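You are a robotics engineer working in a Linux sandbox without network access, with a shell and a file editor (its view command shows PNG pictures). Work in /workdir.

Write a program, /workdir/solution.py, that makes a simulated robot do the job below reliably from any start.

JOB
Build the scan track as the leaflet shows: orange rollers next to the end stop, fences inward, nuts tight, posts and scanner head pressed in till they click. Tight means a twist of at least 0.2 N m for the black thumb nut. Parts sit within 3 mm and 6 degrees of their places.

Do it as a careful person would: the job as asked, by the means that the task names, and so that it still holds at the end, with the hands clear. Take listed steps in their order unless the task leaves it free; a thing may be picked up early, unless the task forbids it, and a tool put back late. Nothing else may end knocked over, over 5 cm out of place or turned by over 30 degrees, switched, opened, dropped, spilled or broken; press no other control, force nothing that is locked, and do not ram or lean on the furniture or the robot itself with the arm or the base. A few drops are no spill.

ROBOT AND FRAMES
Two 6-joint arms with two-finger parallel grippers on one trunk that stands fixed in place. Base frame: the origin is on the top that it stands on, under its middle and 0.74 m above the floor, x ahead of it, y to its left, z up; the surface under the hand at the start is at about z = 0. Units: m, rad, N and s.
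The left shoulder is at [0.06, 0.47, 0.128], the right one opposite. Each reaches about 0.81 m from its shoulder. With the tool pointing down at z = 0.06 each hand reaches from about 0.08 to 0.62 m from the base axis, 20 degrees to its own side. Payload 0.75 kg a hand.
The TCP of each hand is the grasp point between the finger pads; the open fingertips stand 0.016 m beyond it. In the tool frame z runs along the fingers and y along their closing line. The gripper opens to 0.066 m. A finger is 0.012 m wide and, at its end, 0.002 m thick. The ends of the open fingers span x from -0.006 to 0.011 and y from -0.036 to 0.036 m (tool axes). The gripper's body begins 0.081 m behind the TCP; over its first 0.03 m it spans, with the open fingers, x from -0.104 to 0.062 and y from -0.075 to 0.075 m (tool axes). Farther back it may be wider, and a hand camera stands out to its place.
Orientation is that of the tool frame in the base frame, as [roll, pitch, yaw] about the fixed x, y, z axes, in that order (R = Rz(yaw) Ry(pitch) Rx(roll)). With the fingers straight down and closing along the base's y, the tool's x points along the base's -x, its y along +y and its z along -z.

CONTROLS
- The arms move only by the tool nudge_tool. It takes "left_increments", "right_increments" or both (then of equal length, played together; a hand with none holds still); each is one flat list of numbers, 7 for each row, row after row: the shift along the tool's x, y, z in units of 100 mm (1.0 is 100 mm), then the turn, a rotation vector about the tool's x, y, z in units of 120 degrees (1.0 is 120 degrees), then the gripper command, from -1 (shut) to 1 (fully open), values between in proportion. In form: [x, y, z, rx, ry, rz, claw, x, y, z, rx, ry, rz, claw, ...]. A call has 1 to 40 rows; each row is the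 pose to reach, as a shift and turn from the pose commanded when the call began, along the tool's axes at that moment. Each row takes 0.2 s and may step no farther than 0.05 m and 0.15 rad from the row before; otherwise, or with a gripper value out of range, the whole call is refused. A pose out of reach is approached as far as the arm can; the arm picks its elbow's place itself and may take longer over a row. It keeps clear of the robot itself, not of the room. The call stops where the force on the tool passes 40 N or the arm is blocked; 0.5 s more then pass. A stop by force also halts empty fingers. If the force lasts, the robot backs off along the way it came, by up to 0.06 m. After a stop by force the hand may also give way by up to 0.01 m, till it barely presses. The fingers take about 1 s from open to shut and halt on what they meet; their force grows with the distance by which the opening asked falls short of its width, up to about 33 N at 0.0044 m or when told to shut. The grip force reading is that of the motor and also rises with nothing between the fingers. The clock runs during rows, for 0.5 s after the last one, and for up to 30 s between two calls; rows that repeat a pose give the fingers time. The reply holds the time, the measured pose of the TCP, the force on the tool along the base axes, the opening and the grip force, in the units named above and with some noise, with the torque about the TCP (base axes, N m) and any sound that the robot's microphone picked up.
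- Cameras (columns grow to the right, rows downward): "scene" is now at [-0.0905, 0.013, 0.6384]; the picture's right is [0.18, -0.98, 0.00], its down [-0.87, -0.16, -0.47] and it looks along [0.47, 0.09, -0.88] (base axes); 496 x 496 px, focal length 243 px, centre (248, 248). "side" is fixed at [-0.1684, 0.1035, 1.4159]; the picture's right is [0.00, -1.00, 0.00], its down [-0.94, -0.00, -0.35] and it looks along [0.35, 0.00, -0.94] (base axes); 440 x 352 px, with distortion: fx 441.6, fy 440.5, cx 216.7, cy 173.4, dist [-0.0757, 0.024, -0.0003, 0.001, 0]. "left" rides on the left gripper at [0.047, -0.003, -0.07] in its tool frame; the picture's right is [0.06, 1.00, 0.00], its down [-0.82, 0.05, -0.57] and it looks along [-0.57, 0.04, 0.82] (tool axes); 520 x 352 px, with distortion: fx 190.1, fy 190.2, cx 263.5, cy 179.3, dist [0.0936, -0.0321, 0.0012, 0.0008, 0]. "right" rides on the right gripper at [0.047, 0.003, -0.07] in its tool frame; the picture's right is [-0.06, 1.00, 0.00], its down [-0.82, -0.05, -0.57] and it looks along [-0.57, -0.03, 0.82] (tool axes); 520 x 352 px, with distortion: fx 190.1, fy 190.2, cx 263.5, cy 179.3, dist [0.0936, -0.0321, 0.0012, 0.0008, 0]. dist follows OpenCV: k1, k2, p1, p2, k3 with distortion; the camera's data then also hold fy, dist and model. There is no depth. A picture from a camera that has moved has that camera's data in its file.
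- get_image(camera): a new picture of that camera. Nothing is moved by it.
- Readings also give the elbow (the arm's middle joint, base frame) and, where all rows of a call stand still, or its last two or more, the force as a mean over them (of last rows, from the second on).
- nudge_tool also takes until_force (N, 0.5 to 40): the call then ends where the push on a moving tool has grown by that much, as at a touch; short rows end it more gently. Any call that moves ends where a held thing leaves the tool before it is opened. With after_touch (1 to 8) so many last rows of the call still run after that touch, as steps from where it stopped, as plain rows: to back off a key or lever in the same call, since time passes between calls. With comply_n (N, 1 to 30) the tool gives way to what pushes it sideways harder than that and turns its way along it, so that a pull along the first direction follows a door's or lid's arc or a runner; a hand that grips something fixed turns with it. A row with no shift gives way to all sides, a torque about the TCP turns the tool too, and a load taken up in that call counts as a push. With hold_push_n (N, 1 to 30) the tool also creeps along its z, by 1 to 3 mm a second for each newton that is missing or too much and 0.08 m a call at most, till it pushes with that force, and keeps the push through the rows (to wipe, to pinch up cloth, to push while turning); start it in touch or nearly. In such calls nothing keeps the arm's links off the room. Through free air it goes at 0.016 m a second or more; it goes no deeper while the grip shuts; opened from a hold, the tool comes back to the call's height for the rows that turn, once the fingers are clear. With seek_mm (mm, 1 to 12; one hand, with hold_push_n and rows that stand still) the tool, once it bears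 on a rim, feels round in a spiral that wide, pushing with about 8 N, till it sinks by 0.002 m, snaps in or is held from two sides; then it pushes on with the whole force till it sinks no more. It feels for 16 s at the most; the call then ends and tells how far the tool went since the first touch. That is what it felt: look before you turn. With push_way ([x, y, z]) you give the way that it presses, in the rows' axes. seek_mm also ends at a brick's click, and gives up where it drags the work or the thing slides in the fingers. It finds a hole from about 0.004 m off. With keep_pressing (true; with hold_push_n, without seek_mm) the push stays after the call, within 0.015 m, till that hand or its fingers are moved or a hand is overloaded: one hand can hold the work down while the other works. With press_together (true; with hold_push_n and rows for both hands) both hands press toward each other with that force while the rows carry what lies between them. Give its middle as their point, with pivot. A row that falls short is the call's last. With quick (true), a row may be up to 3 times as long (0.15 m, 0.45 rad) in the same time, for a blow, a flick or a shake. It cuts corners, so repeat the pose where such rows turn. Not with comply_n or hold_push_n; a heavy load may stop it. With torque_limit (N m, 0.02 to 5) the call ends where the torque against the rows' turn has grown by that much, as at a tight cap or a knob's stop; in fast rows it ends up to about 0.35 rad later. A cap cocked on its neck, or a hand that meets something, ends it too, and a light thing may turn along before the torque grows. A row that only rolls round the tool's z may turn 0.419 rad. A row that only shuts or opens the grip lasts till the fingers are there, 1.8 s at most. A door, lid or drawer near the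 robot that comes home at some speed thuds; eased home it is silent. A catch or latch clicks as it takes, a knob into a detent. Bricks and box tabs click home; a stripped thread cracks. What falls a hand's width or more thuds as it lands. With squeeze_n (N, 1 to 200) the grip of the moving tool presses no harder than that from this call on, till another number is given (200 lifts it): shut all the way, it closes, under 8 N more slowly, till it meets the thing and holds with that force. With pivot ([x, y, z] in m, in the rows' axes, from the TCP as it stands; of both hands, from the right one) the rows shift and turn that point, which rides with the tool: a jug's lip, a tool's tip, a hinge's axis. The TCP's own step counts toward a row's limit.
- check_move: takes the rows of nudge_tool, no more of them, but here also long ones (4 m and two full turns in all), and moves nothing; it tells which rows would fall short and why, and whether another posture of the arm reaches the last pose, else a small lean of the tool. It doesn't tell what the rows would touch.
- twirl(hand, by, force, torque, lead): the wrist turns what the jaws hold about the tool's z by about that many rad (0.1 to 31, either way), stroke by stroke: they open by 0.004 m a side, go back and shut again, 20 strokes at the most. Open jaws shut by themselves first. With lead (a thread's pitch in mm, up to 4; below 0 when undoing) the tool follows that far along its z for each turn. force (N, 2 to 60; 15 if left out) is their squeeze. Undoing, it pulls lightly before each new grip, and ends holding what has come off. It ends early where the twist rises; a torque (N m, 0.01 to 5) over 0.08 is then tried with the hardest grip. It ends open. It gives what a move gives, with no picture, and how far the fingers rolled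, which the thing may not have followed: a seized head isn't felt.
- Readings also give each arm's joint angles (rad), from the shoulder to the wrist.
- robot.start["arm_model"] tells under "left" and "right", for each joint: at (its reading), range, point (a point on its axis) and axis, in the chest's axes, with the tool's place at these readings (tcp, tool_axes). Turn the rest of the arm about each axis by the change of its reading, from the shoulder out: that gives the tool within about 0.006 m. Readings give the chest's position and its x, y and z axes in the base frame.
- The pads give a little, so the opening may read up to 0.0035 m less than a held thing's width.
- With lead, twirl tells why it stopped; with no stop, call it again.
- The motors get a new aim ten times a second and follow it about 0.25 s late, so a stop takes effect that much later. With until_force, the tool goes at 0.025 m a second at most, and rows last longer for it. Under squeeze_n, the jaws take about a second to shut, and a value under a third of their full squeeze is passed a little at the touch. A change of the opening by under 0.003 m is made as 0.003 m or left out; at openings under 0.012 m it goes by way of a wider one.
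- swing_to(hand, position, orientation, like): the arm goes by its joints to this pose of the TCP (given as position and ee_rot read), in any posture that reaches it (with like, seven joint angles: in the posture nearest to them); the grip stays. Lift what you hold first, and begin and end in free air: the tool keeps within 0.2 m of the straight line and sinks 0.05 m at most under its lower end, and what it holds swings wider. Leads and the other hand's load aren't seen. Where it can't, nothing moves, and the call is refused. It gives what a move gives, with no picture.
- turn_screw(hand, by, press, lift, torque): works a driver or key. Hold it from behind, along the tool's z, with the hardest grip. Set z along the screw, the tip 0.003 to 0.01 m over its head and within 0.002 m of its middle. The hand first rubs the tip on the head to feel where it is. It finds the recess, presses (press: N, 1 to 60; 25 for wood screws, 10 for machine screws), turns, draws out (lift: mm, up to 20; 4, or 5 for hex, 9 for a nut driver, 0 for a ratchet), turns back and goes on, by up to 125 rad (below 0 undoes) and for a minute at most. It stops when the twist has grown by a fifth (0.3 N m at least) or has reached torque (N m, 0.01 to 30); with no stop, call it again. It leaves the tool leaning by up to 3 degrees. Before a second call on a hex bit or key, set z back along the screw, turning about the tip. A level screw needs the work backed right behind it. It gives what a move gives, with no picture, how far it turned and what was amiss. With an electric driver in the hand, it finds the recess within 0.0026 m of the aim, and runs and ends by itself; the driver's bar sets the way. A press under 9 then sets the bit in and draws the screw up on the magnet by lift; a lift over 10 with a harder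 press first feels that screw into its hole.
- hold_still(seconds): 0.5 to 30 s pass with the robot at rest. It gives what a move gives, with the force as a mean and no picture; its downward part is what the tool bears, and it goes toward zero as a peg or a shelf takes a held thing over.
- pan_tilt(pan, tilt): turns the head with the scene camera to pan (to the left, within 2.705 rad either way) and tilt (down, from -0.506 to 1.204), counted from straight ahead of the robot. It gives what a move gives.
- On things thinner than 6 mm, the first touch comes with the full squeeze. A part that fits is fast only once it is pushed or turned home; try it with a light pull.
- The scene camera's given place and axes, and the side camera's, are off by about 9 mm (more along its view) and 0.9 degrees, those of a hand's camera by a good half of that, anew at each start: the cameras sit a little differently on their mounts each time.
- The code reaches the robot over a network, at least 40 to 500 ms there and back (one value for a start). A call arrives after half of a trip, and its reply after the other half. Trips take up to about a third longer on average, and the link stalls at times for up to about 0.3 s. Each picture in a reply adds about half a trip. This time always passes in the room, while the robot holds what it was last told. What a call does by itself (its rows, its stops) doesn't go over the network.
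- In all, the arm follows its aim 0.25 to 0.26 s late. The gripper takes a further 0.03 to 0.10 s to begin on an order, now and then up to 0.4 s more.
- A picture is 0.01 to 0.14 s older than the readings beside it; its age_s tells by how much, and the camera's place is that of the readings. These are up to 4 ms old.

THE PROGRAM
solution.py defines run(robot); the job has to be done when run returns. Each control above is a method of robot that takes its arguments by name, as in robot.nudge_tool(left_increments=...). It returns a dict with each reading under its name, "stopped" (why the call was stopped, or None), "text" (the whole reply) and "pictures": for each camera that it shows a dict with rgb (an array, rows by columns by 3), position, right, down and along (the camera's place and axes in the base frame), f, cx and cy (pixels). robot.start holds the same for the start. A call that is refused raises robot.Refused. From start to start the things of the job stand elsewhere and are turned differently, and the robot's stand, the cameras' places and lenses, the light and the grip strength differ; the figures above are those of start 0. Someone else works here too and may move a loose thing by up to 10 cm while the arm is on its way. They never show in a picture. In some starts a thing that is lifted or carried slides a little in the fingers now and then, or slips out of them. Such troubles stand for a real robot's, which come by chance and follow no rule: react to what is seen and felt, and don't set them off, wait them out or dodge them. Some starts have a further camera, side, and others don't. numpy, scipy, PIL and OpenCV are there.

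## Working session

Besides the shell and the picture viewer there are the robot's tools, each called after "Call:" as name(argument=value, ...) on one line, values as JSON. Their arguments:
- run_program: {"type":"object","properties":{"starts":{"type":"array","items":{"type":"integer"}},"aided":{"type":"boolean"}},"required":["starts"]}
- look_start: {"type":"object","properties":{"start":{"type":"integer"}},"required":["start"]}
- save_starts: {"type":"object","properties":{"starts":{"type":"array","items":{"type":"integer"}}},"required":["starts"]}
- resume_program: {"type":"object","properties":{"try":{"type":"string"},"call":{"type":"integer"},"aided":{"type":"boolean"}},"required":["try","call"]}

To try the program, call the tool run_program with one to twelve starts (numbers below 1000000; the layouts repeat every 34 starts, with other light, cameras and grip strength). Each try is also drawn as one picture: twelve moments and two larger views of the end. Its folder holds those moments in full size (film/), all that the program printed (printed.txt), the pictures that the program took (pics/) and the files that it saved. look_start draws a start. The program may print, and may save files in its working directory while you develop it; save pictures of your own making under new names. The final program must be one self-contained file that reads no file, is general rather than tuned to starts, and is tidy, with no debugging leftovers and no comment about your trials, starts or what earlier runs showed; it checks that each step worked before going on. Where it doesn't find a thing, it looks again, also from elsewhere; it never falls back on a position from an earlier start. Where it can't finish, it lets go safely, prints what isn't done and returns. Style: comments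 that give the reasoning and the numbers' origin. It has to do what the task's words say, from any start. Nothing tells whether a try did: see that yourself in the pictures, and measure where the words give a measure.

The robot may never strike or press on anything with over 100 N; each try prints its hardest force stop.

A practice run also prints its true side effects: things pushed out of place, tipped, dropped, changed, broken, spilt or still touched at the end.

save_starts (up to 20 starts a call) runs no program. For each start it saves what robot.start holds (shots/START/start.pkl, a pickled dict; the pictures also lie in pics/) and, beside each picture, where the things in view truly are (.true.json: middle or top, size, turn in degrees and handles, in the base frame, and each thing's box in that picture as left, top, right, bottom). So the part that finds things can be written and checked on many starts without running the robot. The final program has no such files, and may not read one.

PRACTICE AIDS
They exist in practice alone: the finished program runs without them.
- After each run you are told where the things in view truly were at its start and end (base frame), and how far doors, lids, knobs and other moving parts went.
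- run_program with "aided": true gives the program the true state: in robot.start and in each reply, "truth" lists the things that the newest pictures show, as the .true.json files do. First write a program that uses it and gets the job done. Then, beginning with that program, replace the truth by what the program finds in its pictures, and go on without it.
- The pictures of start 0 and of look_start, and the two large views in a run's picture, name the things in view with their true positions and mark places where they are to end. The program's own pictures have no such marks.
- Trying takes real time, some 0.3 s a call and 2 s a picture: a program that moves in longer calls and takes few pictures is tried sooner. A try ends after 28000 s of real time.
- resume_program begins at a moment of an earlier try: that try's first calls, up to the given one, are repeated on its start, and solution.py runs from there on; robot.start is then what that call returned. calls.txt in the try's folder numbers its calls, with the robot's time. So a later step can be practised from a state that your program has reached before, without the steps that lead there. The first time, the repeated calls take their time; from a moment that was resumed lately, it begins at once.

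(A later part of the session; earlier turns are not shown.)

```bash
cd /workdir && cat src/40_bench.py src/45_plan.py
```

```text
# --------------------------------------------------------------------------------- the bench

# Deviations (side, height, yaw, tilt) of a thing that lies flat where an overview showed it, of one that
# was just measured or set down, of one that may have come to rest on something else, and of the frame.
AT_REST, JUST_SEEN, ASKEW, STEADY = (5, 1.5, 2.5, 0.4), (2, 1.5, 1.5, 0.4), (5, 5, 4, 4), (1.0, 0.5, 0.3, 0.1)


class Part:
    """A thing on the bench, or a place for one. Its pose is kept relative to its carrier: a part, an arm or none."""

    def __init__(self, kind, pose, carrier=None):
        self.kind = kind
        self.doubt = AT_REST        # how well its pose is known
        self.origin = None          # the place that it last rested at
        self.seat = None            # the place on the track that it has taken
        self.fast = False           # whether it has clicked or come tight there
        self.rolled = 0.0           # how far it has been screwed on
        self.failures = []          # the arms and grasps that have not worked
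        self.put(pose, carrier)

    def put(self, pose, carrier):
        self.carrier = carrier
        self.local = invert(carrier.pose) @ pose if carrier else pose

    @property
    def pose(self):
        return self.carrier.pose @ self.local if self.carrier else self.local

    def update(self, pose):
        self.put(pose, self.carrier)


def balls(radius, *axes):
    centres = lattice(*axes)
    return np.c_[centres, np.full(len(centres), radius)]


# The hand as balls (x, y, z, radius), from its stated size and from pictures: the fingers' slide,
# the two camera housings, and the wrist. The forearm's balls are given from the wrist back.
HAND_BALLS = np.r_[balls(16, (-24, 0, 24), spread(-64, 64, 18), [-93]), balls(19, (-91, -69, -47), (-12, 12), (-96, -112)),
                   balls(15, (43, 53), [0], (-73, -87)), balls(38, [0], [0], (-135, -165)), balls(58, [0], [0], [-200])]
FOREARM_BALLS = balls(42, [0], [0], spread(-300, -60, 40))


def hand_balls(gap, held=None):
    """The hand with its fingers, and with what it holds, given as (shape, pose in the tool's frame)."""
    heights = np.array([FINGERTIP, 9, 3, -4, -12, -21, -30, -40, -48, -58, -68])
    low, high, thickness = (np.interp(-heights, -FINGER[:, 0], FINGER[:, k]) for k in (1, 2, 3))
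    fingers = [(x, side * (gap / 2 + y), heights[k], 0) for k in range(len(heights)) for side in (1, -1)
               for x in (low[k], (low[k] + high[k]) / 2, high[k]) for y in (0, thickness[k])]
    return np.r_[HAND_BALLS, fingers, shape_balls(*held) if held else np.zeros((0, 4))]


def shape_balls(shape, pose):
    some = np.concatenate([balls(radius, *[spread(m - h, m + h, 15) if h < 7 else np.linspace(m - h, m + h, 2 + int(h / 8))
                                           for m, h in zip(middle, half)]) for middle, half, radius in shape.blocks])
    return np.c_[apply(pose, some[:, :3]), some[:, 3]]


class Obstacles:
    """The rounded boxes of some things, given as (shape, pose), and the table."""

    def __init__(self, things):
        blocks = [(invert(pose @ shift(*middle)), half, radius) for shape, pose in things for middle, half, radius in shape.blocks]
        self.frames, self.halves, self.radii = map(np.array, zip(*blocks))

    def distances(self, points, some=slice(None)):
        frames = self.frames[some, :3]
        out = np.abs(frames[..., :3] @ points.T + frames[..., 3:]) - self.halves[some, :, None]
        return np.sqrt((np.maximum(out, 0) ** 2).sum(1)) + np.minimum(out.max(1), 0) - self.radii[some, None]

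    def clearance(self, centres, radii, table=True):
        """For each set of balls, the least distance to anything; more than 80 mm is not told exactly."""
        least = []
        for each in np.reshape(centres, (-1, len(radii), 3)):
            middle = each.mean(0, keepdims=True)
            near = self.distances(middle)[:, 0] < (norm(each - middle) + radii).max() + 80
            least.append(min((self.distances(each, near) - radii).min(initial=80),
                             (each[:, 2] - radii).min() if table else np.inf))
        return np.array(least)


def arm_balls(arm, joints, hand):
    links = arm.links(joints)
    return (np.concatenate([apply(links[-1], hand[:, :3]), apply(links[3], FOREARM_BALLS[:, :3])], -2),
            np.r_[hand[:, 3], FOREARM_BALLS[:, 3]])


def within_reach(points):
    """Where the job's things can lie: ahead of the trunk, between the arms' feet and their reach."""
    return (points[:, 0] > -70) & (points[:, 0] < 760) & (np.abs(points[:, 1]) < 600)


class Bench:
    """What is known of the things on the table, and moves that keep clear of them."""

    def __init__(self, robot):
        self.robot = robot
        self.arms = [Arm(robot, hand) for hand in ("left", "right")]
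        self.parts, self.lost = [], []
        self.greys, self.scene_error = {}, np.eye(4)
        self.random = np.random.default_rng(0)
        self.anywhere = Shape()     # the layer that a lost part may lie in
        self.anywhere.block((-1000, -1000, -500), (1000, 1000, 70))
        # The head's pole, which leans back, and the arms' feet, as the pictures show them.
        self.trunk = Shape()
        self.trunk.rod((0, 0, -45), 45, 90)
        for z in range(60, 600, 80):
            self.trunk.block((-0.2 * z - 30, -22, z - 55), (-0.2 * z + 30, 22, z + 55), 15)
        for arm in self.arms:
            for half, height in (((102, 45), 20), ((45, 102), 20), ((76, 76), 20)):
                self.trunk.box(np.r_[arm.foot[:2, 3] - half, 0], np.r_[arm.foot[:2, 3] + half, height])
            self.trunk.rod(np.r_[arm.foot[:2, 3], -70], 70, 260)

    def of_kind(self, *kinds):
        return [part for part in self.parts if part.kind in kinds]

    def held_by(self, arm):
        return next((part for part in self.parts if part.carrier is arm), None)

    def others(self, *left_out):
        return [(part.kind.shape, part.pose) for part in self.parts if part not in left_out]

    def obstacles(self, *left_out, wary=False):
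        layer = [(self.anywhere, np.eye(4))] if wary and self.lost else []
        return Obstacles(self.others(*left_out) + [(self.trunk, np.eye(4))] + layer)

    def lose(self, part):
        if part in self.lost:
            return
        if not isinstance(part.carrier, Arm):
            part.origin = Part(part.kind, part.pose, part.carrier)
        part.put(part.pose, None)
        self.parts.remove(part)
        self.lost.append(part)

    def find(self, part, pose, carrier):
        part.put(pose, carrier)
        part.doubt, part.failures = AT_REST, []
        self.lost.remove(part)
        self.parts.append(part)

    def picture(self, camera):
        data = self.robot.get_image(camera=camera)["pictures"][camera]
        arm = next((arm for arm in self.arms if arm.hand == camera), None)
        if arm:
            arm.joints = solve_joints(arm.foot, camera_pose(data) @ invert(arm.mount))
            picture = Picture(data, arm.camera())
            picture.hide(arm.pose, finger_solids(arm.gap), 4)
        else:
            picture = Picture(data, camera_pose(data) @ (self.scene_error if camera == "scene" else np.eye(4)))
            cube = lattice(*[(-0.8, 0.8)] * 3)
            picture.hide(np.eye(4), [middle + (half + 0.8 * radius) * cube / 0.8 for middle, half, radius in self.trunk.blocks
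                                     if middle[2] < 50], 0)
            for each in self.arms:
                centres, radii = arm_balls(each, each.joints, np.r_[HAND_BALLS, balls(25, [0], (-40, 40), (-10, -50))])
                picture.hide(np.eye(4), [centre + radius * cube for centre, radius in zip(centres, radii)], 3)
        if camera not in self.greys:
            self.greys[camera] = picture.table_grey()
        picture.grey = self.greys[camera]
        return picture

    def route(self, arm, goal):
        """Joints to pass on the way to the goal: straight if that is clear, else over the lowest clear detour."""
        part = self.held_by(arm)
        hand = hand_balls(max(arm.gap, arm.opening), part and (part.kind.shape, part.local))
        obstacles = self.obstacles(part, wary=True)
        ends = np.array([arm.joints, goal])
        tools = arm.tool(ends)
        room = obstacles.clearance(*arm_balls(arm, ends, hand))

        def shortfalls(path):
            """By how much a path misses the clearance it should have, and the clearance it must have."""
            joints = np.concatenate([np.linspace(a, b, 3 + int(np.abs(b - a).max() / 0.04))
                                     for a, b in zip([arm.joints] + path, path)])
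            clear = obstacles.clearance(*arm_balls(arm, joints, hand))
            # 30 mm cover the sag and the cut corners well; the ends may be tighter, as they are.
            from_ends = apart(arm.tool(joints)[:, None], tools)
            return [(np.minimum(most, (room - 2 + slope * from_ends).min(1)) - clear).max() for most, slope in ((30, 0.3), (12, 0.1))]

        def paths():
            yield [goal]
            climbs = []
            for lift in (0, 35, 70, 110, 160, 220):
                tops = [arm.solve_leaning(raised(tool, tools[:, 2, 3].max() + lift - tool[2, 3])) for tool in tools]
                if all(top is not None for top in tops):
                    climbs.append(tops)
                    yield tops + [goal]
            for _ in range(60 if climbs else 0):
                up, down = climbs[self.random.integers(len(climbs))]
                via = up + self.random.uniform(size=6) * (down - up) + self.random.normal(0, [0.25, 0.25, 0.25, 0.1, 0.2, 0.6])
                yield [up, np.clip(via, LOWEST_JOINTS, HIGHEST_JOINTS), down, goal]

        tried = []
        for path in paths():
            wished, needed = shortfalls(path)
            if wished <= 0:
                return path
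            if needed <= 0:
                tried.append((wished + 0.1 * len(tried), path))
        if not tried:
            raise Trouble(f"no clear way for the {arm.hand} arm")
        return min(tried, key=lambda entry: entry[0])[1]

    def travel(self, arm, goal):
        """Bring an arm to these joints through free air, with the other one out of the way."""
        for other in self.arms:
            if other is not arm:
                self.park(other)
        arm.fix_aim()
        arm.sweep(self.route(arm, goal), 0.6 if self.held_by(arm) else 1.0)

    def park(self, arm):
        if np.abs(arm.joints - arm.parking).max() > 0.1:
            arm.fix_aim()
            arm.sweep(self.route(arm, arm.parking), 1.0)

    def viewpoints(self, arm, targets, nearest, farthest):
        """Postures of all sorts, well clear of everything, that point the hand's camera at one target each."""
        random, count = self.random, len(targets)
        cameras = (turn(Z, random.uniform(-np.pi, np.pi, count)) @ turn(Y, random.uniform(-0.6, 0.9, count))
                   @ turn(X, random.uniform(-0.5, 0.5, count)) @ DOWN @ arm.mount)
        cameras[:, :3, 3] = targets - cameras[:, :3, 2] * random.uniform(nearest, farthest, (count, 1))
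        joints, allowed = arm.solve(cameras @ invert(arm.mount))
        joints = joints[allowed & (arm.tool(joints)[:, 2, 3] > 150) & (cameras[:, 2, 2] < -0.7)][:200]
        return joints[self.obstacles(wary=True).clearance(*arm_balls(arm, joints, hand_balls(OPEN))) > 70]


# ---------------------------------------------------------------------------------- planning

STAND_OFF = 60          # the hand looks from this far behind its grasp
HOVER = 18              # and carries a part to this height over its first touch
RELAY_COST = 10         # what setting a part down on the way is worth, in the costs below
UNCHECKED = 1.5         # the cost put on a grasp whose clearance is not yet known


def lift_from(kind, carrier):
    """How far a part must go straight up from a carrier, or from the table, to be free."""
    return HOVER + (kind.first_touch if carrier else 5)


class Site:
    """What it costs one arm to hold a part at some poses: by pose, by grasp, and by way of applying the grasp.

    The ways are the turns that leave the part alike. Where it is picked off the table, they also
    include askew ones: the closing fingers then turn the part into line.
    """

    def __init__(self, bench, arm, part, poses, lift, wanted=slice(None), askew=False, seat=False, kind=None):
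        kind = self.kind = kind or part.kind
        easy_tilt, (best_wrist, easy_wrist) = (kind.easy_tilt, kind.wrist) if seat else (Kind.easy_tilt, Kind.wrist)
        self.arm, self.obstacles, self.poses = arm, bench.obstacles(part), np.reshape(poses, (-1, 4, 4))
        skews = np.array([(0, 0, 0)] + (kind.skews if askew else []))
        pivots = shift(*(kind.grasps @ shift(z=4))[:, :3, 3].T)[:, None]
        holds = pivots @ from_step(np.c_[0 * skews, skews * DEG]) @ invert(pivots) @ kind.grasps[:, None]
        self.holds = (kind.alike[:, None] @ holds[:, None]).reshape(len(kind.grasps), -1, 4, 4)
        self.skews = np.tile(skews, (len(kind.alike), 1))
        tools = self.poses[:, None, None] @ self.holds[wanted]
        joints, allowed = arm.solve(np.array([tools, raised(tools, lift), tools @ shift(z=-STAND_OFF)]))
        # Upright tools, bent elbows and wrists with room to roll are best. Costs of 1 are slight.
        costs = ((np.arccos(np.clip(-tools[..., 2, 2], -1, 1)) / easy_tilt) ** 2
                 + (np.maximum(0.85 - joints[..., 2].min(0), 0) / 0.2) ** 2
                 + (np.maximum(np.abs(joints[0, ..., 5] - best_wrist) - easy_wrist, 0) / 0.6) ** 2
                 + ((self.skews / [10, 10, 18]) ** 2).sum(1) + self.skews.any(1))
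        self.costs = np.full((len(self.poses),) + self.holds.shape[:2], np.inf)
        self.costs[:, wanted] = np.where(allowed.all(0), costs + UNCHECKED, np.inf)
        for failed_arm, grasp in part.failures:
            self.costs += 3 * (failed_arm is arm) * (np.abs(kind.grasps - grasp).max((1, 2)) < 0.2)[:, None]
        # A part that was measured a little below the table has the table there.
        self.outline = shape_balls(part.kind.shape, np.eye(4))
        self.least, self.checked = self.costs.min(2), np.zeros(self.costs.shape, bool)

    def usable(self):
        return np.isfinite(self.least).any(0)

    def best(self, place, grasp):
        """The index of the best way, the tool's pose on the part, and the opening that clears the part."""
        index = place % len(self.poses), grasp, self.costs[place % len(self.poses), grasp].argmin()
        opening = self.kind.width + self.kind.spare + 0.7 * abs(self.skews[index[2], Z])
        return index, self.holds[index[1:]], min(opening, OPEN)

    def check(self, place, grasp):
        """Add the cost of being near other things, which is slow to reckon. True if it was known already."""
        index, hold, opening = self.best(place, grasp)
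        if self.checked[index]:
            return True
        joints, _ = self.arm.solve(self.poses[index[0]] @ hold @ shift(z=np.array([0, -12, -30, -STAND_OFF])))
        centres, radii = arm_balls(self.arm, joints, hand_balls(opening))
        room = self.obstacles.clearance(centres, radii, table=False).min()
        table = min(0, (apply(self.poses[index[0]], self.outline[:, :3])[:, 2] - self.outline[:, 3]).min())
        blocked = min(room, (centres[..., 2] - radii).min() - table) < 1
        # The hand's body and the forearm are less exactly known than the fingers.
        room = min(room, self.obstacles.clearance(centres[:, radii > 0], radii[radii > 0]).min() / 2)
        self.costs[index] += np.inf if blocked else (max(7 - room, 0) / 2.2) ** 2 - UNCHECKED
        self.checked[index], self.least[index[:2]] = True, self.costs[index[:2]].min()
        return False


class Move:
    """One arm's way to carry a part to a goal: the grasp, and the tool's pose on the part at both ends."""

    def __init__(self, cost, start, end, place, grasp):
        self.cost, self.arm, self.grasp, self.place = cost, start.arm, start.kind.grasps[grasp], place
        _, self.pick, self.opening = start.best(place, grasp)
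        self.drop, self.goal = end.best(place, grasp)[1], None


def cheapest(part, *stages, extra=0.0):
    """The first move of the best plan. Each stage lists a pair of sites for each arm; stages share a place."""
    kind = stages[0][0][0].kind
    camera_side = kind.grasps[:, :2, X] / norm(kind.grasps[:, :2, X])[:, None]
    liking = (((kind.grasps[:, :2, 3] * camera_side).sum(1) - kind.off_middle) / 30) ** 2
    body_room = Obstacles([(part.kind.shape, np.eye(4))]).clearance(apply(kind.grasps, HAND_BALLS[:, :3]), HAND_BALLS[:, 3], table=False)
    liking[body_room < 4] = np.inf
    while True:
        totals = [np.array([start.least + end.least + liking for start, end in stage]) for stage in stages]
        sums = extra + sum(total.min((0, 2)) for total in totals)
        place = sums.argmin()
        if sums[place] == np.inf:
            return None
        choices = [np.unravel_index(total[:, place].argmin(), total[:, place].shape) for total in totals]
        if all([site.check(place, grasp) for stage, (arm, grasp) in zip(stages, choices) for site in stage[arm]]):
            return Move(sums[place], *stages[0][choices[0][0]], place, choices[0][1])


def shelves(bench, part):
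    """Free places to set a part down at, the best first: their poses, costs and carriers."""
    kind, places = part.kind, []
    outline = shape_balls(kind.shape, np.eye(4))
    outline = outline[::1 + len(outline) // 60]

    def room(poses, *left_out):
        return bench.obstacles(part, *left_out).clearance(apply(poses, outline[:, :3]), outline[:, 3], table=False)

    for carrier in bench.parts:
        if carrier.kind.name == kind.shelves[0]:
            poses = carrier.pose @ kind.shelves[1]
            places += [(pose, 1.0, carrier) for pose in poses[room(poses, carrier) > -1.5]]
    if kind.table_cost is not None:
        yaws = np.arange(0, 360 if kind.has_ends else 1 if kind.alike is ALL_ROUND else 180, 30) * DEG
        x, y, yaw = lattice(range(150, 520, 25), range(-275, 276, 25), yaws).T
        poses = shift(x, y) @ turn(Z, yaw) @ kind.rests[0]
        places += [(pose, kind.table_cost + (max(35 - gap, 0) / 15) ** 2, None) for pose, gap in zip(poses, room(poses)) if gap > 10]
    return sorted(places, key=lambda place: place[1])[:400]


def plan(bench, part, seat):
    """The next move that brings a part to its seat: straight there, or to a place from which it goes on."""
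    lift = lift_from(part.kind, seat.carrier)
    starts = [Site(bench, arm, part, part.pose, lift_from(part.kind, part.carrier), askew=not part.carrier) for arm in bench.arms]
    ends = [Site(bench, arm, part, seat.pose, lift, seat=True) for arm in bench.arms]
    move = cheapest(part, list(zip(starts, ends)))
    if move:
        move.goal = seat
    places = shelves(bench, part) if not move or move.cost > RELAY_COST else []
    if places and any(start.usable().any() for start in starts):
        poses, costs, carriers = zip(*places)
        middles = [Site(bench, arm, part, poses, lift, start.usable() | end.usable())
                   for arm, start, end in zip(bench.arms, starts, ends)]
        relay = cheapest(part, list(zip(starts, middles)), list(zip(middles, ends)), extra=RELAY_COST + np.array(costs))
        if relay and (not move or relay.cost < move.cost):
            move = relay
            move.goal = Part(part.kind, poses[relay.place], carriers[relay.place])
    return move


def plan_fastening(bench, part):
    """The hand and grasp to press a seated part home with, or to tighten it."""
    sites = [Site(bench, arm, part, part.pose, 0, seat=True, kind=part.kind.pressed) for arm in bench.arms]
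    return cheapest(part, list(zip(sites, sites)))


def plan_set_down(bench, part, arm, spoilt):
    """Where to put a part down as it lies in the fingers: where it came from, or else on a free place."""
    held = copy.copy(part.kind)
    held.grasps = invert(part.local)[None]
    places = [(part.origin.pose, 0.0, part.origin.carrier)] + shelves(bench, part)
    poses, costs, carriers = zip(*places)
    site = Site(bench, arm, part, poses, lift_from(part.kind, True), kind=held)
    costs = np.add(costs, [apart(pose, part.pose) / 100 + 100 * any(apart(pose, each.pose) < 20 for each in spoilt) for pose in poses])
    move = cheapest(part, [(site, site)], extra=costs)
    if move:
        move.goal = Part(part.kind, poses[move.place], carriers[move.place])
    return move
```

```bash
cd /workdir && cat src/50_survey.py
```

```text
# -------------------------------------------------------------------- survey and calibration

HEAD_VIEWS = ((0.1, 1.0), (0.55, 1.0), (-0.4, 1.0), (0.1, 1.2))     # pan and tilt; the first shows the whole bench


def overviews(bench):
    """Pictures of the whole bench with the arms parked: from the head, turned several ways, and from the side."""
    for arm in bench.arms:
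        bench.park(arm)
    for pan, tilt in HEAD_VIEWS:
        bench.robot.pan_tilt(pan=pan, tilt=tilt)
        yield bench.picture("scene")
    if "side" in bench.robot.start["pictures"]:
        yield bench.picture("side")


def stock(bench, holder, picture):
    """Add what a holder starts with: rollers, of which the two most orange are such, or the posts and the head."""
    if holder.kind is TRAY:
        poses = holder.pose @ shift(TRAY_PLACES, 0, TRAY_AXLES) @ turn(Z, np.pi / 2)
        ranks = np.argsort(np.argsort(-colour_score(picture, ORANGE, poses)))
        bench.parts += [Part(ORANGE if rank < 2 else STEEL, pose, holder) for rank, pose in zip(ranks, poses)]
    if holder.kind is STAND:
        bench.parts += [Part(POST if y else HEAD, holder.pose @ shift(0, y, STAND_TOP), holder) for y in STAND_PLACES]


def look_for_lost(bench, picture):
    """Take up what lost things the picture shows, in their order, so that small ones are not looked for on large ones."""
    for kind in dict.fromkeys(part.kind for part in bench.lost):
        lost = [part for part in bench.lost if part.kind is kind]
        flat = bench.of_kind(FRAME, TRAY, STAND, LEAFLET, BEAM, kind)

        def free(points):
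            taken = [part.kind.overlap(part.pose, shift(*points.T)) for part in flat]
            return within_reach(points) & ~np.any(taken, axis=0)

        new = not lost[0].origin
        looks = {TRAY: FULL_TRAY, STAND: FULL_STAND}.get(kind, kind) if new else kind
        for part, fit in zip(lost, detect(picture, looks, len(lost), free, bench.others())):
            # A holder that was only pushed aside keeps its ends, and so the order of what it holds.
            turned = kind is STAND and fit.pose[:3, X] @ part.pose[:3, X] < 0
            bench.find(part, fit.pose @ HALF_TURNS[int(turned)], None)
            if new:
                stock(bench, part, picture)


def survey(bench):
    """Find everything anew. What the overviews do not show stays on the list of lost things."""
    kinds = [FRAME, LEAFLET, TRAY, STAND] + [RAIL] * 2 + [STOP, BEAM] + [NUT] * 4
    bench.parts, bench.lost = [], [Part(kind, shift(350)) for kind in kinds]
    for picture in overviews(bench):
        look_for_lost(bench, picture)
        if not bench.lost:
            break
    bench.lost = [part for part in bench.lost if part.kind is not LEAFLET]      # it is only something to keep clear of
    if not bench.of_kind(FRAME):
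        raise Trouble("the track frame was not found")


class Calibration:
    """Both arms' errors and the frame's place (x, y, yaw), fitted to the hand cameras' views of the frame."""

    def __init__(self, bench):
        self.bench, self.frame = bench, bench.of_kind(FRAME)[0]
        self.surveyed = shift(*self.frame.pose[:2, 3]) @ turn(Z, np.arctan2(*self.frame.pose[1::-1, 0])) @ FRAME.rests[0]
        self.scale = np.r_[ARM_DOUBT, ARM_DOUBT, 12, 12, 2 * DEG]
        self.state, self.covariance = np.zeros(len(self.scale)), np.eye(len(self.scale))
        self.views = {arm: [] for arm in bench.arms}

    def unpack(self, state):
        values = state * self.scale
        errors = dict(zip(self.bench.arms, np.split(values[:-3], 2)))
        return errors, self.surveyed @ shift(*values[-3:-1]) @ turn(Z, values[-1])

    def frame_in_camera(self, arm, joints, state):
        errors, frame = self.unpack(state)
        return invert(arm.camera(joints, errors[arm])) @ frame

    def slopes(self, arm, joints):
        """How the frame's pose in the camera depends on the state."""
        here = self.frame_in_camera(arm, joints, self.state)
        return np.stack([step_between(here, self.frame_in_camera(arm, joints, self.state + nudge)) / 0.01
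                         for nudge in 0.01 * np.eye(len(self.state))], -1)

    def misses(self, state):
        misses = [state]
        for arm, views in self.views.items():
            if views:
                joints, seen, weights = map(np.array, zip(*views))
                steps = (weights @ step_between(seen, self.frame_in_camera(arm, joints, state))[..., None])[..., 0]
                # A view that fits none of the others loses its say.
                misses.append((steps / (1 + (steps ** 2).sum(1, keepdims=True) / 40) ** 0.25).ravel())
        return np.concatenate(misses)

    def view(self, arm, joints):
        self.bench.travel(arm, joints)
        picture = self.bench.picture(arm.hand)
        slopes = self.slopes(arm, arm.joints)
        floor = doubt(self.frame.pose, 0.35, 0.35, 0.1, 0.1)       # what the error model leaves unexplained
        fit = measure(picture, FRAME, self.frame.pose, 1.5 * slopes @ self.covariance @ slopes.T + 9 * floor,
                      self.bench.others(self.frame))
        if fit.score < FRAME.least_fit:
            return
        noise = np.linalg.inv(fit.information + 1e-6 * np.eye(6)) + floor
        self.views[arm].append((arm.joints, invert(picture.pose) @ fit.pose, np.linalg.cholesky(np.linalg.inv(noise)).T))
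        result = least_squares(self.misses, self.state, method="lm", xtol=1e-3)
        self.state, self.covariance = result.x, np.linalg.inv(result.jac.T @ result.jac)
        errors, frame = self.unpack(self.state)
        self.frame.update(frame)
        for each, error in errors.items():
            each.error = error

    def run(self, wanted=8):
        for arm in self.bench.arms:
            targets = apply(self.frame.pose, np.random.default_rng(1).uniform(-1, 1, (1500, 3)) * [110, 50, 0])
            joints = self.bench.viewpoints(arm, targets, 230, 400)
            for tried in range(len(joints)):
                if len(self.views[arm]) == wanted or tried > len(self.views[arm]) + 3:
                    break
                # Take the view that tells most, for the least travel.
                slopes = self.slopes(arm, joints) / np.repeat([0.5, 0.15 * DEG], 3)[:, None]
                gain = np.linalg.slogdet(np.eye(6) + slopes @ self.covariance @ np.swapaxes(slopes, 1, 2))[1]
                best = np.argmax(gain - 0.3 * np.abs(joints - arm.joints).max(1))
                self.view(arm, joints[best])
                joints = np.delete(joints, best, 0)
            if len(self.views[arm]) < wanted - 2:
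                raise Trouble(f"the {arm.hand} arm could not be calibrated")


def calibrate(bench):
    """Calibrate the arms on the frame, and the head's camera on the frame as the arms found it; then survey again."""
    survey(bench)
    Calibration(bench).run()
    frame = bench.of_kind(FRAME)[0]
    picture = next(overviews(bench))
    fit = measure(picture, FRAME, frame.pose, doubt(frame.pose, 14, 12, 2.5, 1.2))
    if fit.score < FRAME.least_fit:
        raise Trouble("the frame is not where the hands saw it")
    bench.scene_error = bench.scene_error @ invert(picture.pose) @ frame.pose @ invert(fit.pose) @ picture.pose
    survey(bench)


def close_views(bench, places):
    """Pictures of these places from the hand that is nearer to each, each from a side of its own."""
    for place in places:
        for arm in sorted(bench.arms, key=lambda arm: norm(arm.foot[:3, 3] - place)):
            joints = bench.viewpoints(arm, np.tile(place, (600, 1)), 260, 360)
            if len(joints):
                # Steep views hide least.
                arm.opening = OPEN
                bench.travel(arm, joints[np.argmin(arm.camera(joints)[:, 2, 2] + bench.random.uniform(0, 0.2, len(joints)))])
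                yield bench.picture(arm.hand)
                break


def search(bench):
    """Look all over the bench till nothing is lost, first where the first lost thing was last known to be."""
    if not bench.lost:
        return
    hint = bench.lost[0].pose[:3, 3] * [1, 1, 0]
    everywhere = sorted(lattice((150, 450), (-450, -150, 150, 450), [0]), key=lambda place: norm(place - hint))
    for count, picture in enumerate(itertools.chain(close_views(bench, [hint] * 3), overviews(bench), close_views(bench, everywhere))):
        # It may only have been hard to see, or have dropped back to where it was taken from.
        for part in [part for part in bench.lost if part.origin and count < 3]:
            place = part.origin
            fit = measure(picture, part.kind, place.pose, doubt(place.pose, *ASKEW), bench.others(), part.kind.slide)
            if fit.score > part.kind.least_fit and fit.support.mean() > 0.36:
                bench.find(part, fit.pose, place.carrier)
        look_for_lost(bench, picture)
        if not bench.lost:
            return
    raise Trouble(f"a {bench.lost[0].kind.name} was not found")
```

```bash
cd /workdir && cat src/60_job.py
```

```text
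# ----------------------------------------------------------------------------------- the job

CONTACT = 6.0           # N; joint friction alone reads up to about 4
HARDEST_PUSH = 34.0     # N; a push fit takes up to 25, and a call stops at 40
TIGHT = 0.40            # N m: the 0.2 asked for, 0.1 of the wrist's friction, and a margin
NUT_TRAVEL, NUT_PITCH = 8.4, 1.25       # from where a nut rests on its stud down to the rail; per turn
# Where a blocked part is tried next. Its chamfers catch it from about 2 mm off.
PECKS = [(0, 0), (0, 0), (0, 0), (1.8, 0), (-0.9, 1.6), (-0.9, -1.6), (0, 0), (-2.5, 0), (1.3, 2.2), (1.3, -2.2)]


def sits(part, place):
    """A part that is caught on an edge stands 10 mm or more too high there; pictures tell heights to 2 mm."""
    kind = part.kind
    misses = apply(part.pose, kind.probes) - apply(place.pose @ kind.alike, kind.probes)
    misses = misses[norm(misses).max(1).argmin()]
    log('  misfit %.1f %.1f' % (norm(misses[:, :2]).max(), misses[:, Z].max()))
    return norm(misses[:, :2]).max() < 4.5 and misses[:, Z].max() < 5.5 + kind.proud


def height_left(part):
    """How far a part that stands in its seat still has to go down."""
    if part.kind is NUT:
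        return max(NUT_TRAVEL - NUT_PITCH * part.rolled / (2 * np.pi), 0.5)
    return np.clip(part.pose[Z, 3] - part.seat.pose[Z, 3], 0, part.kind.proud + 1)


class Job:
    def __init__(self, robot):
        self.bench = Bench(robot)
        self.seats = []         # those still to fill, in the leaflet's order
        self.trying = None      # the part and the move under way

    # Looking

    def see(self, picture, part, *covariances, slide=0):
        """Measure a part near its known pose, searching wider if need be; False if the picture does not show it."""
        best = Fit(part.pose)
        for covariance in covariances:
            fit = measure(picture, part.kind, part.pose, covariance, self.bench.others(part), slide)
            if fit.score > best.score + 0.05:
                best = fit
            if best.score > 0.4:
                break
        if best.score < part.kind.least_fit:
            return False
        part.update(best.pose)
        return True

    def see_carrier(self, picture, carrier):
        """Measuring what a part rests on, or is to, takes out what error the arm has in this posture."""
        if not carrier or carrier.kind is TRAY:     # the tray's notched walls are only roughly modelled
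            return
        self.see_carrier(picture, carrier.carrier)
        deviations = STEADY if carrier.kind is FRAME else carrier.doubt
        fit = measure(picture, carrier.kind, carrier.pose, doubt(carrier.pose, *deviations), self.bench.others(carrier))
        if fit.score > carrier.kind.least_fit:
            carrier.update(fit.pose)
        elif fit.support.mean() < 0.26 and not carrier.carrier:
            self.bench.lose(carrier)
            raise Trouble(f"the {carrier.kind.name} is not where it was")

    def see_lying(self, arm, part):
        picture = self.bench.picture(arm.hand)
        self.see_carrier(picture, part.carrier)
        seen = self.see(picture, part, doubt(part.pose, *part.doubt), doubt(part.pose, *ASKEW), slide=2 * part.kind.slide)
        if part.seat:       # then its carrier tells best where it is
            part.update(part.seat.pose @ shift(z=height_left(part)))
        elif not seen:
            self.bench.lose(part)
            raise Trouble(f"a {part.kind.name} is not where it was")

    def see_held(self, arm, part, carrier):
        """Measure a part in the fingers, which fix it well only along their closing line: it may slide and swivel."""
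        if not arm.grips(part.kind.width):
            raise Trouble(f"the {part.kind.name} has left the fingers")
        picture = self.bench.picture(arm.hand)
        self.see_carrier(picture, carrier)
        axes = np.kron(np.eye(2), part.local[:3, :3].T)
        axes[:3, 3:] = part.local[:3, :3].T @ np.cross(part.local[:3, 3], np.eye(3))
        deviations = np.array([(2, 0.8, 2, 1, 3, 0.8), (7, 1.5, 7, 2.5, 12, 2.5)]) * np.repeat([1, DEG], 3)
        return self.see(picture, part, *[axes @ np.diag(each ** 2) @ axes.T for each in deviations], slide=part.kind.slide // 2)

    # Picking and placing

    def reach_for(self, part, choose):
        """Bring the open fingers around a part by the move that choose() plans, looking at it twice on the way."""
        for _ in range(4):
            move = choose()
            if not move:
                raise Trouble(f"no hand can reach the {part.kind.name} as needed")
            log('PLAN', part.kind.name, move.arm.hand, 'cost %.1f' % move.cost, 'final', move.goal in self.seats, show(part.pose @ move.pick), move.goal and show(move.goal.pose @ move.drop))
            arm, planned = move.arm, part.pose @ move.pick
            self.trying = part, move
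            arm.opening = OPEN
            self.bench.travel(arm, arm.solve(planned @ shift(z=-STAND_OFF))[0])
            self.see_lying(arm, part)
            change = step_between(planned, part.pose @ move.pick)
            if norm(change[:3]) > 12 or norm(change[3:]) > 6 * DEG:
                continue
            arm.settle(part.pose @ move.pick @ shift(z=-36), within=2.5, tries=2)
            self.see_lying(arm, part)
            if apart(planned, part.pose @ move.pick) > 15:
                arm.glide(arm.pose @ shift(z=-24))
                continue
            arm.opening = move.opening
            for back in (24, 10, 0):
                miss = arm.settle(part.pose @ move.pick @ shift(z=-back), within=1.5, tries=2)
                log('  pick', back, miss, arm.force)
            return move
        raise Trouble(f"the {part.kind.name} does not stay put")

    def pick(self, part, move):
        arm, kind = move.arm, part.kind
        arm.set_fingers(0)
        log('  closed', '%.1f' % arm.gap, arm.reply[arm.hand + '_finger_force'], show6(step_between(part.pose @ move.pick, arm.pose)), arm.force)
        if not arm.grips(kind.width):
            raise Trouble(f"the fingers missed the {kind.name}")
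        part.origin = Part(kind, part.pose, part.carrier)
        part.put(arm.pose @ invert(move.grasp), arm)
        if not arm.glide(raised(arm.pose, lift_from(kind, part.origin.carrier)), learn=False):
            raise Trouble(f"the {kind.name} could not be lifted: {arm.stopped}")
        log('  lifted', '%.1f' % arm.gap, arm.force)

    def lower(self, part, arm, tool, touch):
        """Lower a part in steps short enough to press only lightly on what it meets; gives how it lies from its goal."""
        point = part.local[:3, 3]
        arm.settle(raised(tool, touch + 9), point, tries=1)
        miss = arm.settle(raised(tool, touch + 4), point, within=1.0, tries=3)
        log('  over', miss, arm.force)
        for height in np.arange(touch, -12, -4.0):
            free = arm.glide(raised(tool, height), learn=False)
            if not arm.grips(part.kind.width):
                raise Trouble(f"the {part.kind.name} has left the fingers")
            miss = (apply(arm.pose, point[None]) - apply(tool, point[None]))[0]
            log('  down %.1f' % height, miss, arm.force)
            if not free or arm.force[Z] > CONTACT + 3 * (miss[Z] > 3) or miss[Z] - height > 8:
                break
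        return miss

    def insert(self, part, arm, goal):
        """Lower a held part into its goal, anew and a little aside while it is blocked. A nut only meets its stud."""
        kind, clicks, unseen = part.kind, arm.clicks, 0
        touch = kind.first_touch if goal.carrier else 0
        for offset in PECKS:
            unseen += not self.see_held(arm, part, goal.carrier)
            if unseen > 2:
                raise Trouble(f"the {kind.name} is not seen in the fingers")
            tools = goal.pose @ kind.alike @ invert(part.local)
            tool = shift(*offset) @ tools[norm(step_between(arm.pose, tools)[:, 3:]).argmin()]
            miss = self.lower(part, arm, tool, touch)
            part.fast = bool(kind.pressed) and arm.clicks > clicks
            if part.fast or (not goal.carrier and miss[Z] < 6):
                return
            if goal.carrier and kind is NUT:
                if norm(miss[:2]) < 2 and miss[Z] < touch + 3 and self.start_thread(part, arm):
                    return
            elif miss[Z] < (touch + kind.proud) / 2:
                self.see_held(arm, part, goal.carrier)
                # What is pressed in sticks already, and lifting it again would take its carrier along.
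                if sits(part, goal) or (kind.pressed and part.pose[Z, 3] < goal.pose[Z, 3] + touch - 6):
                    return
            if not arm.glide(raised(arm.pose, max(touch + 12 - miss[Z], 5)), learn=False):
                raise Trouble(f"the {kind.name} could not be lifted again: {arm.stopped}")
            arm.fix_aim()
        raise Trouble(f"the {kind.name} does not go into its place")

    def withdraw(self, arm):
        arm.glide(arm.pose @ shift(z=-30), learn=False)
        arm.opening = OPEN
        arm.glide(arm.pose @ shift(z=30 - STAND_OFF))

    def deliver(self, part, move):
        """Carry a held part to the move's goal and leave it there."""
        arm, goal, kind = move.arm, move.goal, part.kind
        self.bench.travel(arm, arm.solve(raised(goal.pose @ move.drop, lift_from(kind, goal.carrier)))[0])
        self.insert(part, arm, goal)
        arm.relax()
        arm.set_fingers(kind.width + kind.spare)
        part.put(goal.pose, goal.carrier)
        part.doubt = JUST_SEEN
        if goal in self.seats:
            part.update(raised(goal.pose, NUT_TRAVEL if kind is NUT else kind.proud))
            part.seat = goal if kind is NUT or part.fast else None      # the pull or the click has shown it
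        self.withdraw(arm)

    def fit(self, part, seat):
        """Bring a part to its seat, by way of another place if no one grasp will do."""
        for _ in range(3):
            move = self.reach_for(part, lambda: plan(self.bench, part, seat))
            self.pick(part, move)
            self.deliver(part, move)
            if not part.seat:
                self.see_lying(move.arm, part)
                part.seat = seat if move.goal is seat and sits(part, seat) else None
            if part.seat:
                log('RESULT', part.kind.name, show6(step_between(seat.pose, part.pose)))
                return
        raise Trouble(f"the {part.kind.name} does not sit in its seat")

    # Fastening

    def free_roll(self, arm):
        """The wrist's widest range about its angle over which the hand's body stays clear."""
        wrists = np.arange(-2.8, 2.81, 0.1)
        joints = np.c_[np.tile(arm.joints[:5], (len(wrists), 1)), wrists]
        blocked = wrists[self.bench.obstacles().clearance(*arm_balls(arm, joints, HAND_BALLS)) < 15]
        return (blocked[blocked < arm.joints[5]].max(initial=-2.9) + 0.1, blocked[blocked > arm.joints[5]].min(initial=2.9) - 0.1)

    def start_thread(self, part, arm):
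        """Give the nut its first turn; True if a light pull then shows that the stud holds it."""
        first = arm.joints[5]
        arm.press(4 - arm.force[Z])
        arm.roll(self.free_roll(arm)[1], torque_limit=0.25)
        part.rolled, start = arm.joints[5] - first, arm.pose
        log('  first turn %.2f' % part.rolled, arm.force, '%.2f' % arm.twist)
        for height in (3, 6, 9):
            arm.glide(raised(start, height), learn=False)
            log('  pull', height, '%.1f' % (arm.pose[Z, 3] - start[Z, 3]), arm.force)
            if arm.pose[Z, 3] > start[Z, 3] + 3:
                arm.glide(raised(start, 10), learn=False)
                arm.roll(first)
                return False
            if arm.force[Z] < -CONTACT - 1:
                break
        return True

    def screw_down(self, part, arm, hold):
        """Turn a nut in long strokes till the twist rises, then in small steps till it is tight."""
        first, last = self.free_roll(arm)
        for _ in range(int(60 / (last - first)) + 4):
            arm.fix_aim()
            arm.roll(first)
            joints = arm.solve(part.seat.pose @ shift(z=height_left(part)) @ hold)[0]
            miss = arm.settle(arm.tool(np.r_[joints[:5], first]), within=1.2, tries=3)
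            arm.set_fingers(NUT.width)
            arm.set_fingers(0)
            log('  regrip', miss, '%.1f' % arm.gap, arm.force)
            if not arm.grips(NUT.width):
                raise Trouble("the fingers missed a nut on its stud")
            # A stop takes effect a quarter of a second late, so the strokes slow down near the rail.
            free = arm.roll(last, 0.41 if height_left(part) > 2.2 else 0.15, torque_limit=0.2)
            part.rolled += arm.joints[5] - first
            log('  stroke %.1f' % part.rolled, free, '%.2f' % arm.twist, '%.1f' % arm.gap, arm.force)
            # Before it has come most of the way, a nut that will not turn is not on the rail.
            part.fast = not free and self.tighten(arm, last) and height_left(part) < 0.4 * NUT_TRAVEL
            if part.fast:
                return
            arm.set_fingers(NUT.width + NUT.spare)
        raise Trouble("a nut does not come tight")

    def tighten(self, arm, last):
        """On the rail, a nut takes 1.15 N m more for each rad, so a step adds 0.06; a weak grip slips a little early."""
        twists = [0] * 8
        while len(twists) < 28 and arm.aim[5] < last + 0.1 and arm.roll(arm.aim[5] + 0.05):
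            twists.append(arm.twist)
            log('  tighten %.3f %.2f' % (arm.joints[5], arm.twist), '%.1f' % arm.gap)
            if np.mean(twists[-2:]) > TIGHT or np.mean(twists[-8:]) > TIGHT - 0.07:
                return True
        return False

    def press_home(self, part, arm):
        """Push a part that stands in its seat, harder and harder, until it clicks."""
        clicks, start = arm.clicks, arm.pose
        if part.kind.pressed.width:
            arm.set_fingers(0)
        arm.glide(raised(start, -3), learn=False)
        for _ in range(20):
            slid = arm.pose[:3, 3] - start[:3, 3]
            log('  press', slid, arm.force, '%.1f' % arm.gap)
            slipped = norm(slid[:2]) > 5 or slid[Z] < -8 - part.kind.proud
            if arm.clicks > clicks or arm.force[Z] > HARDEST_PUSH or slipped or not arm.press(4):
                break
        part.fast = arm.clicks > clicks
        if not part.fast:
            raise Trouble(f"the {part.kind.name} did not click")

    def fasten(self, part):
        move = self.reach_for(part, lambda: plan_fastening(self.bench, part))
        if part.kind is NUT:
            self.screw_down(part, move.arm, move.pick)
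        else:
            self.press_home(part, move.arm)
        move.arm.relax()
        move.arm.set_fingers(move.opening)
        self.withdraw(move.arm)

    # The whole, and what to do when a step fails

    def set_down(self, part, arm):
        spoilt = []
        while len(spoilt) < 3 and arm.grips(part.kind.width):
            arm.glide(raised(arm.pose, 20), learn=False)
            move = plan_set_down(self.bench, part, arm, spoilt)
            if not move:
                break
            log('SET DOWN', part.kind.name, 'cost %.1f' % move.cost, show(move.goal.pose))
            try:
                return self.deliver(part, move)
            except Trouble as trouble:
                log('TROUBLE setting down', trouble)
                spoilt.append(move.goal)
                if part.carrier is not arm:
                    return

    def clear_hands(self):
        """After a trouble, leave both hands empty, open and clear of the work."""
        for arm in self.bench.arms:
            part = self.bench.held_by(arm)
            if part:
                self.set_down(part, arm)
            if part and part.carrier is arm:
                # With no place to be had, it is lowered onto whatever lies below, and then looked for.
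                while arm.grips(part.kind.width) and arm.force[Z] < CONTACT + 3 and arm.pose[Z, 3] > FINGERTIP + 4:
                    if not arm.glide(raised(arm.pose, -5), learn=False):
                        break
                self.bench.lose(part)
            if arm.opening < OPEN:
                arm.relax()
                arm.set_fingers(max(arm.opening, arm.gap + 12))
                self.withdraw(arm)

    def attempt(self, action, *arguments):
        for count in itertools.count(1):
            try:
                self.clear_hands()
                return action(*arguments)
            except Trouble as trouble:
                log('TROUBLE', trouble)
                if count == 7:
                    raise
                print(f"{trouble}; trying again")
            if self.trying:
                part, move = self.trying
                part.failures.append((move.arm, move.grasp))
            self.trying = None

    def fill(self, seat):
        search(self.bench)
        parts = self.bench.of_kind(seat.kind)
        part = next((part for part in parts if part.seat is seat), None)
        if not part:
            loose = [part for part in parts if not part.seat]
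            moves = [plan(self.bench, part, seat) for part in loose]
            part = loose[np.argmin([move.cost if move else np.inf for move in moves])]
            self.fit(part, seat)
        if (part.kind is NUT or part.kind.pressed) and not part.fast:
            self.fasten(part)
        part.put(seat.pose, seat.carrier)
        self.trying = None

    def prepare(self):
        calibrate(self.bench)
        search(self.bench)
        for kind, base, poses in STEPS:
            carrier = self.bench.of_kind(base)[0]
            seats = [Part(kind, carrier.pose @ pose, carrier) for pose in poses]
            # The seats far from the parts come first, while the hand can still lean in over the near ones.
            self.seats += sorted(seats, key=lambda seat: -apart(seat.pose, self.bench.of_kind(kind)[0].pose))

    def build(self):
        while self.seats:
            checkpoint(self, self.seats[0].kind.name)
            self.attempt(self.fill, self.seats[0])
            self.seats.pop(0)

    def stand_clear(self):
        for arm in self.bench.arms:
            self.bench.park(arm)


def run(robot):
    job = Job(robot)
    try:
        job.attempt(job.prepare)
        job.build()
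        print("the scan track is built")
    except Trouble as trouble:
        print(f"stopped: {trouble}. Not done:", ", ".join(seat.kind.name for seat in job.seats) or "all steps")
    try:
        job.attempt(job.stand_clear)
    except Trouble as trouble:
        print(f"the hands are not clear: {trouble}")
```

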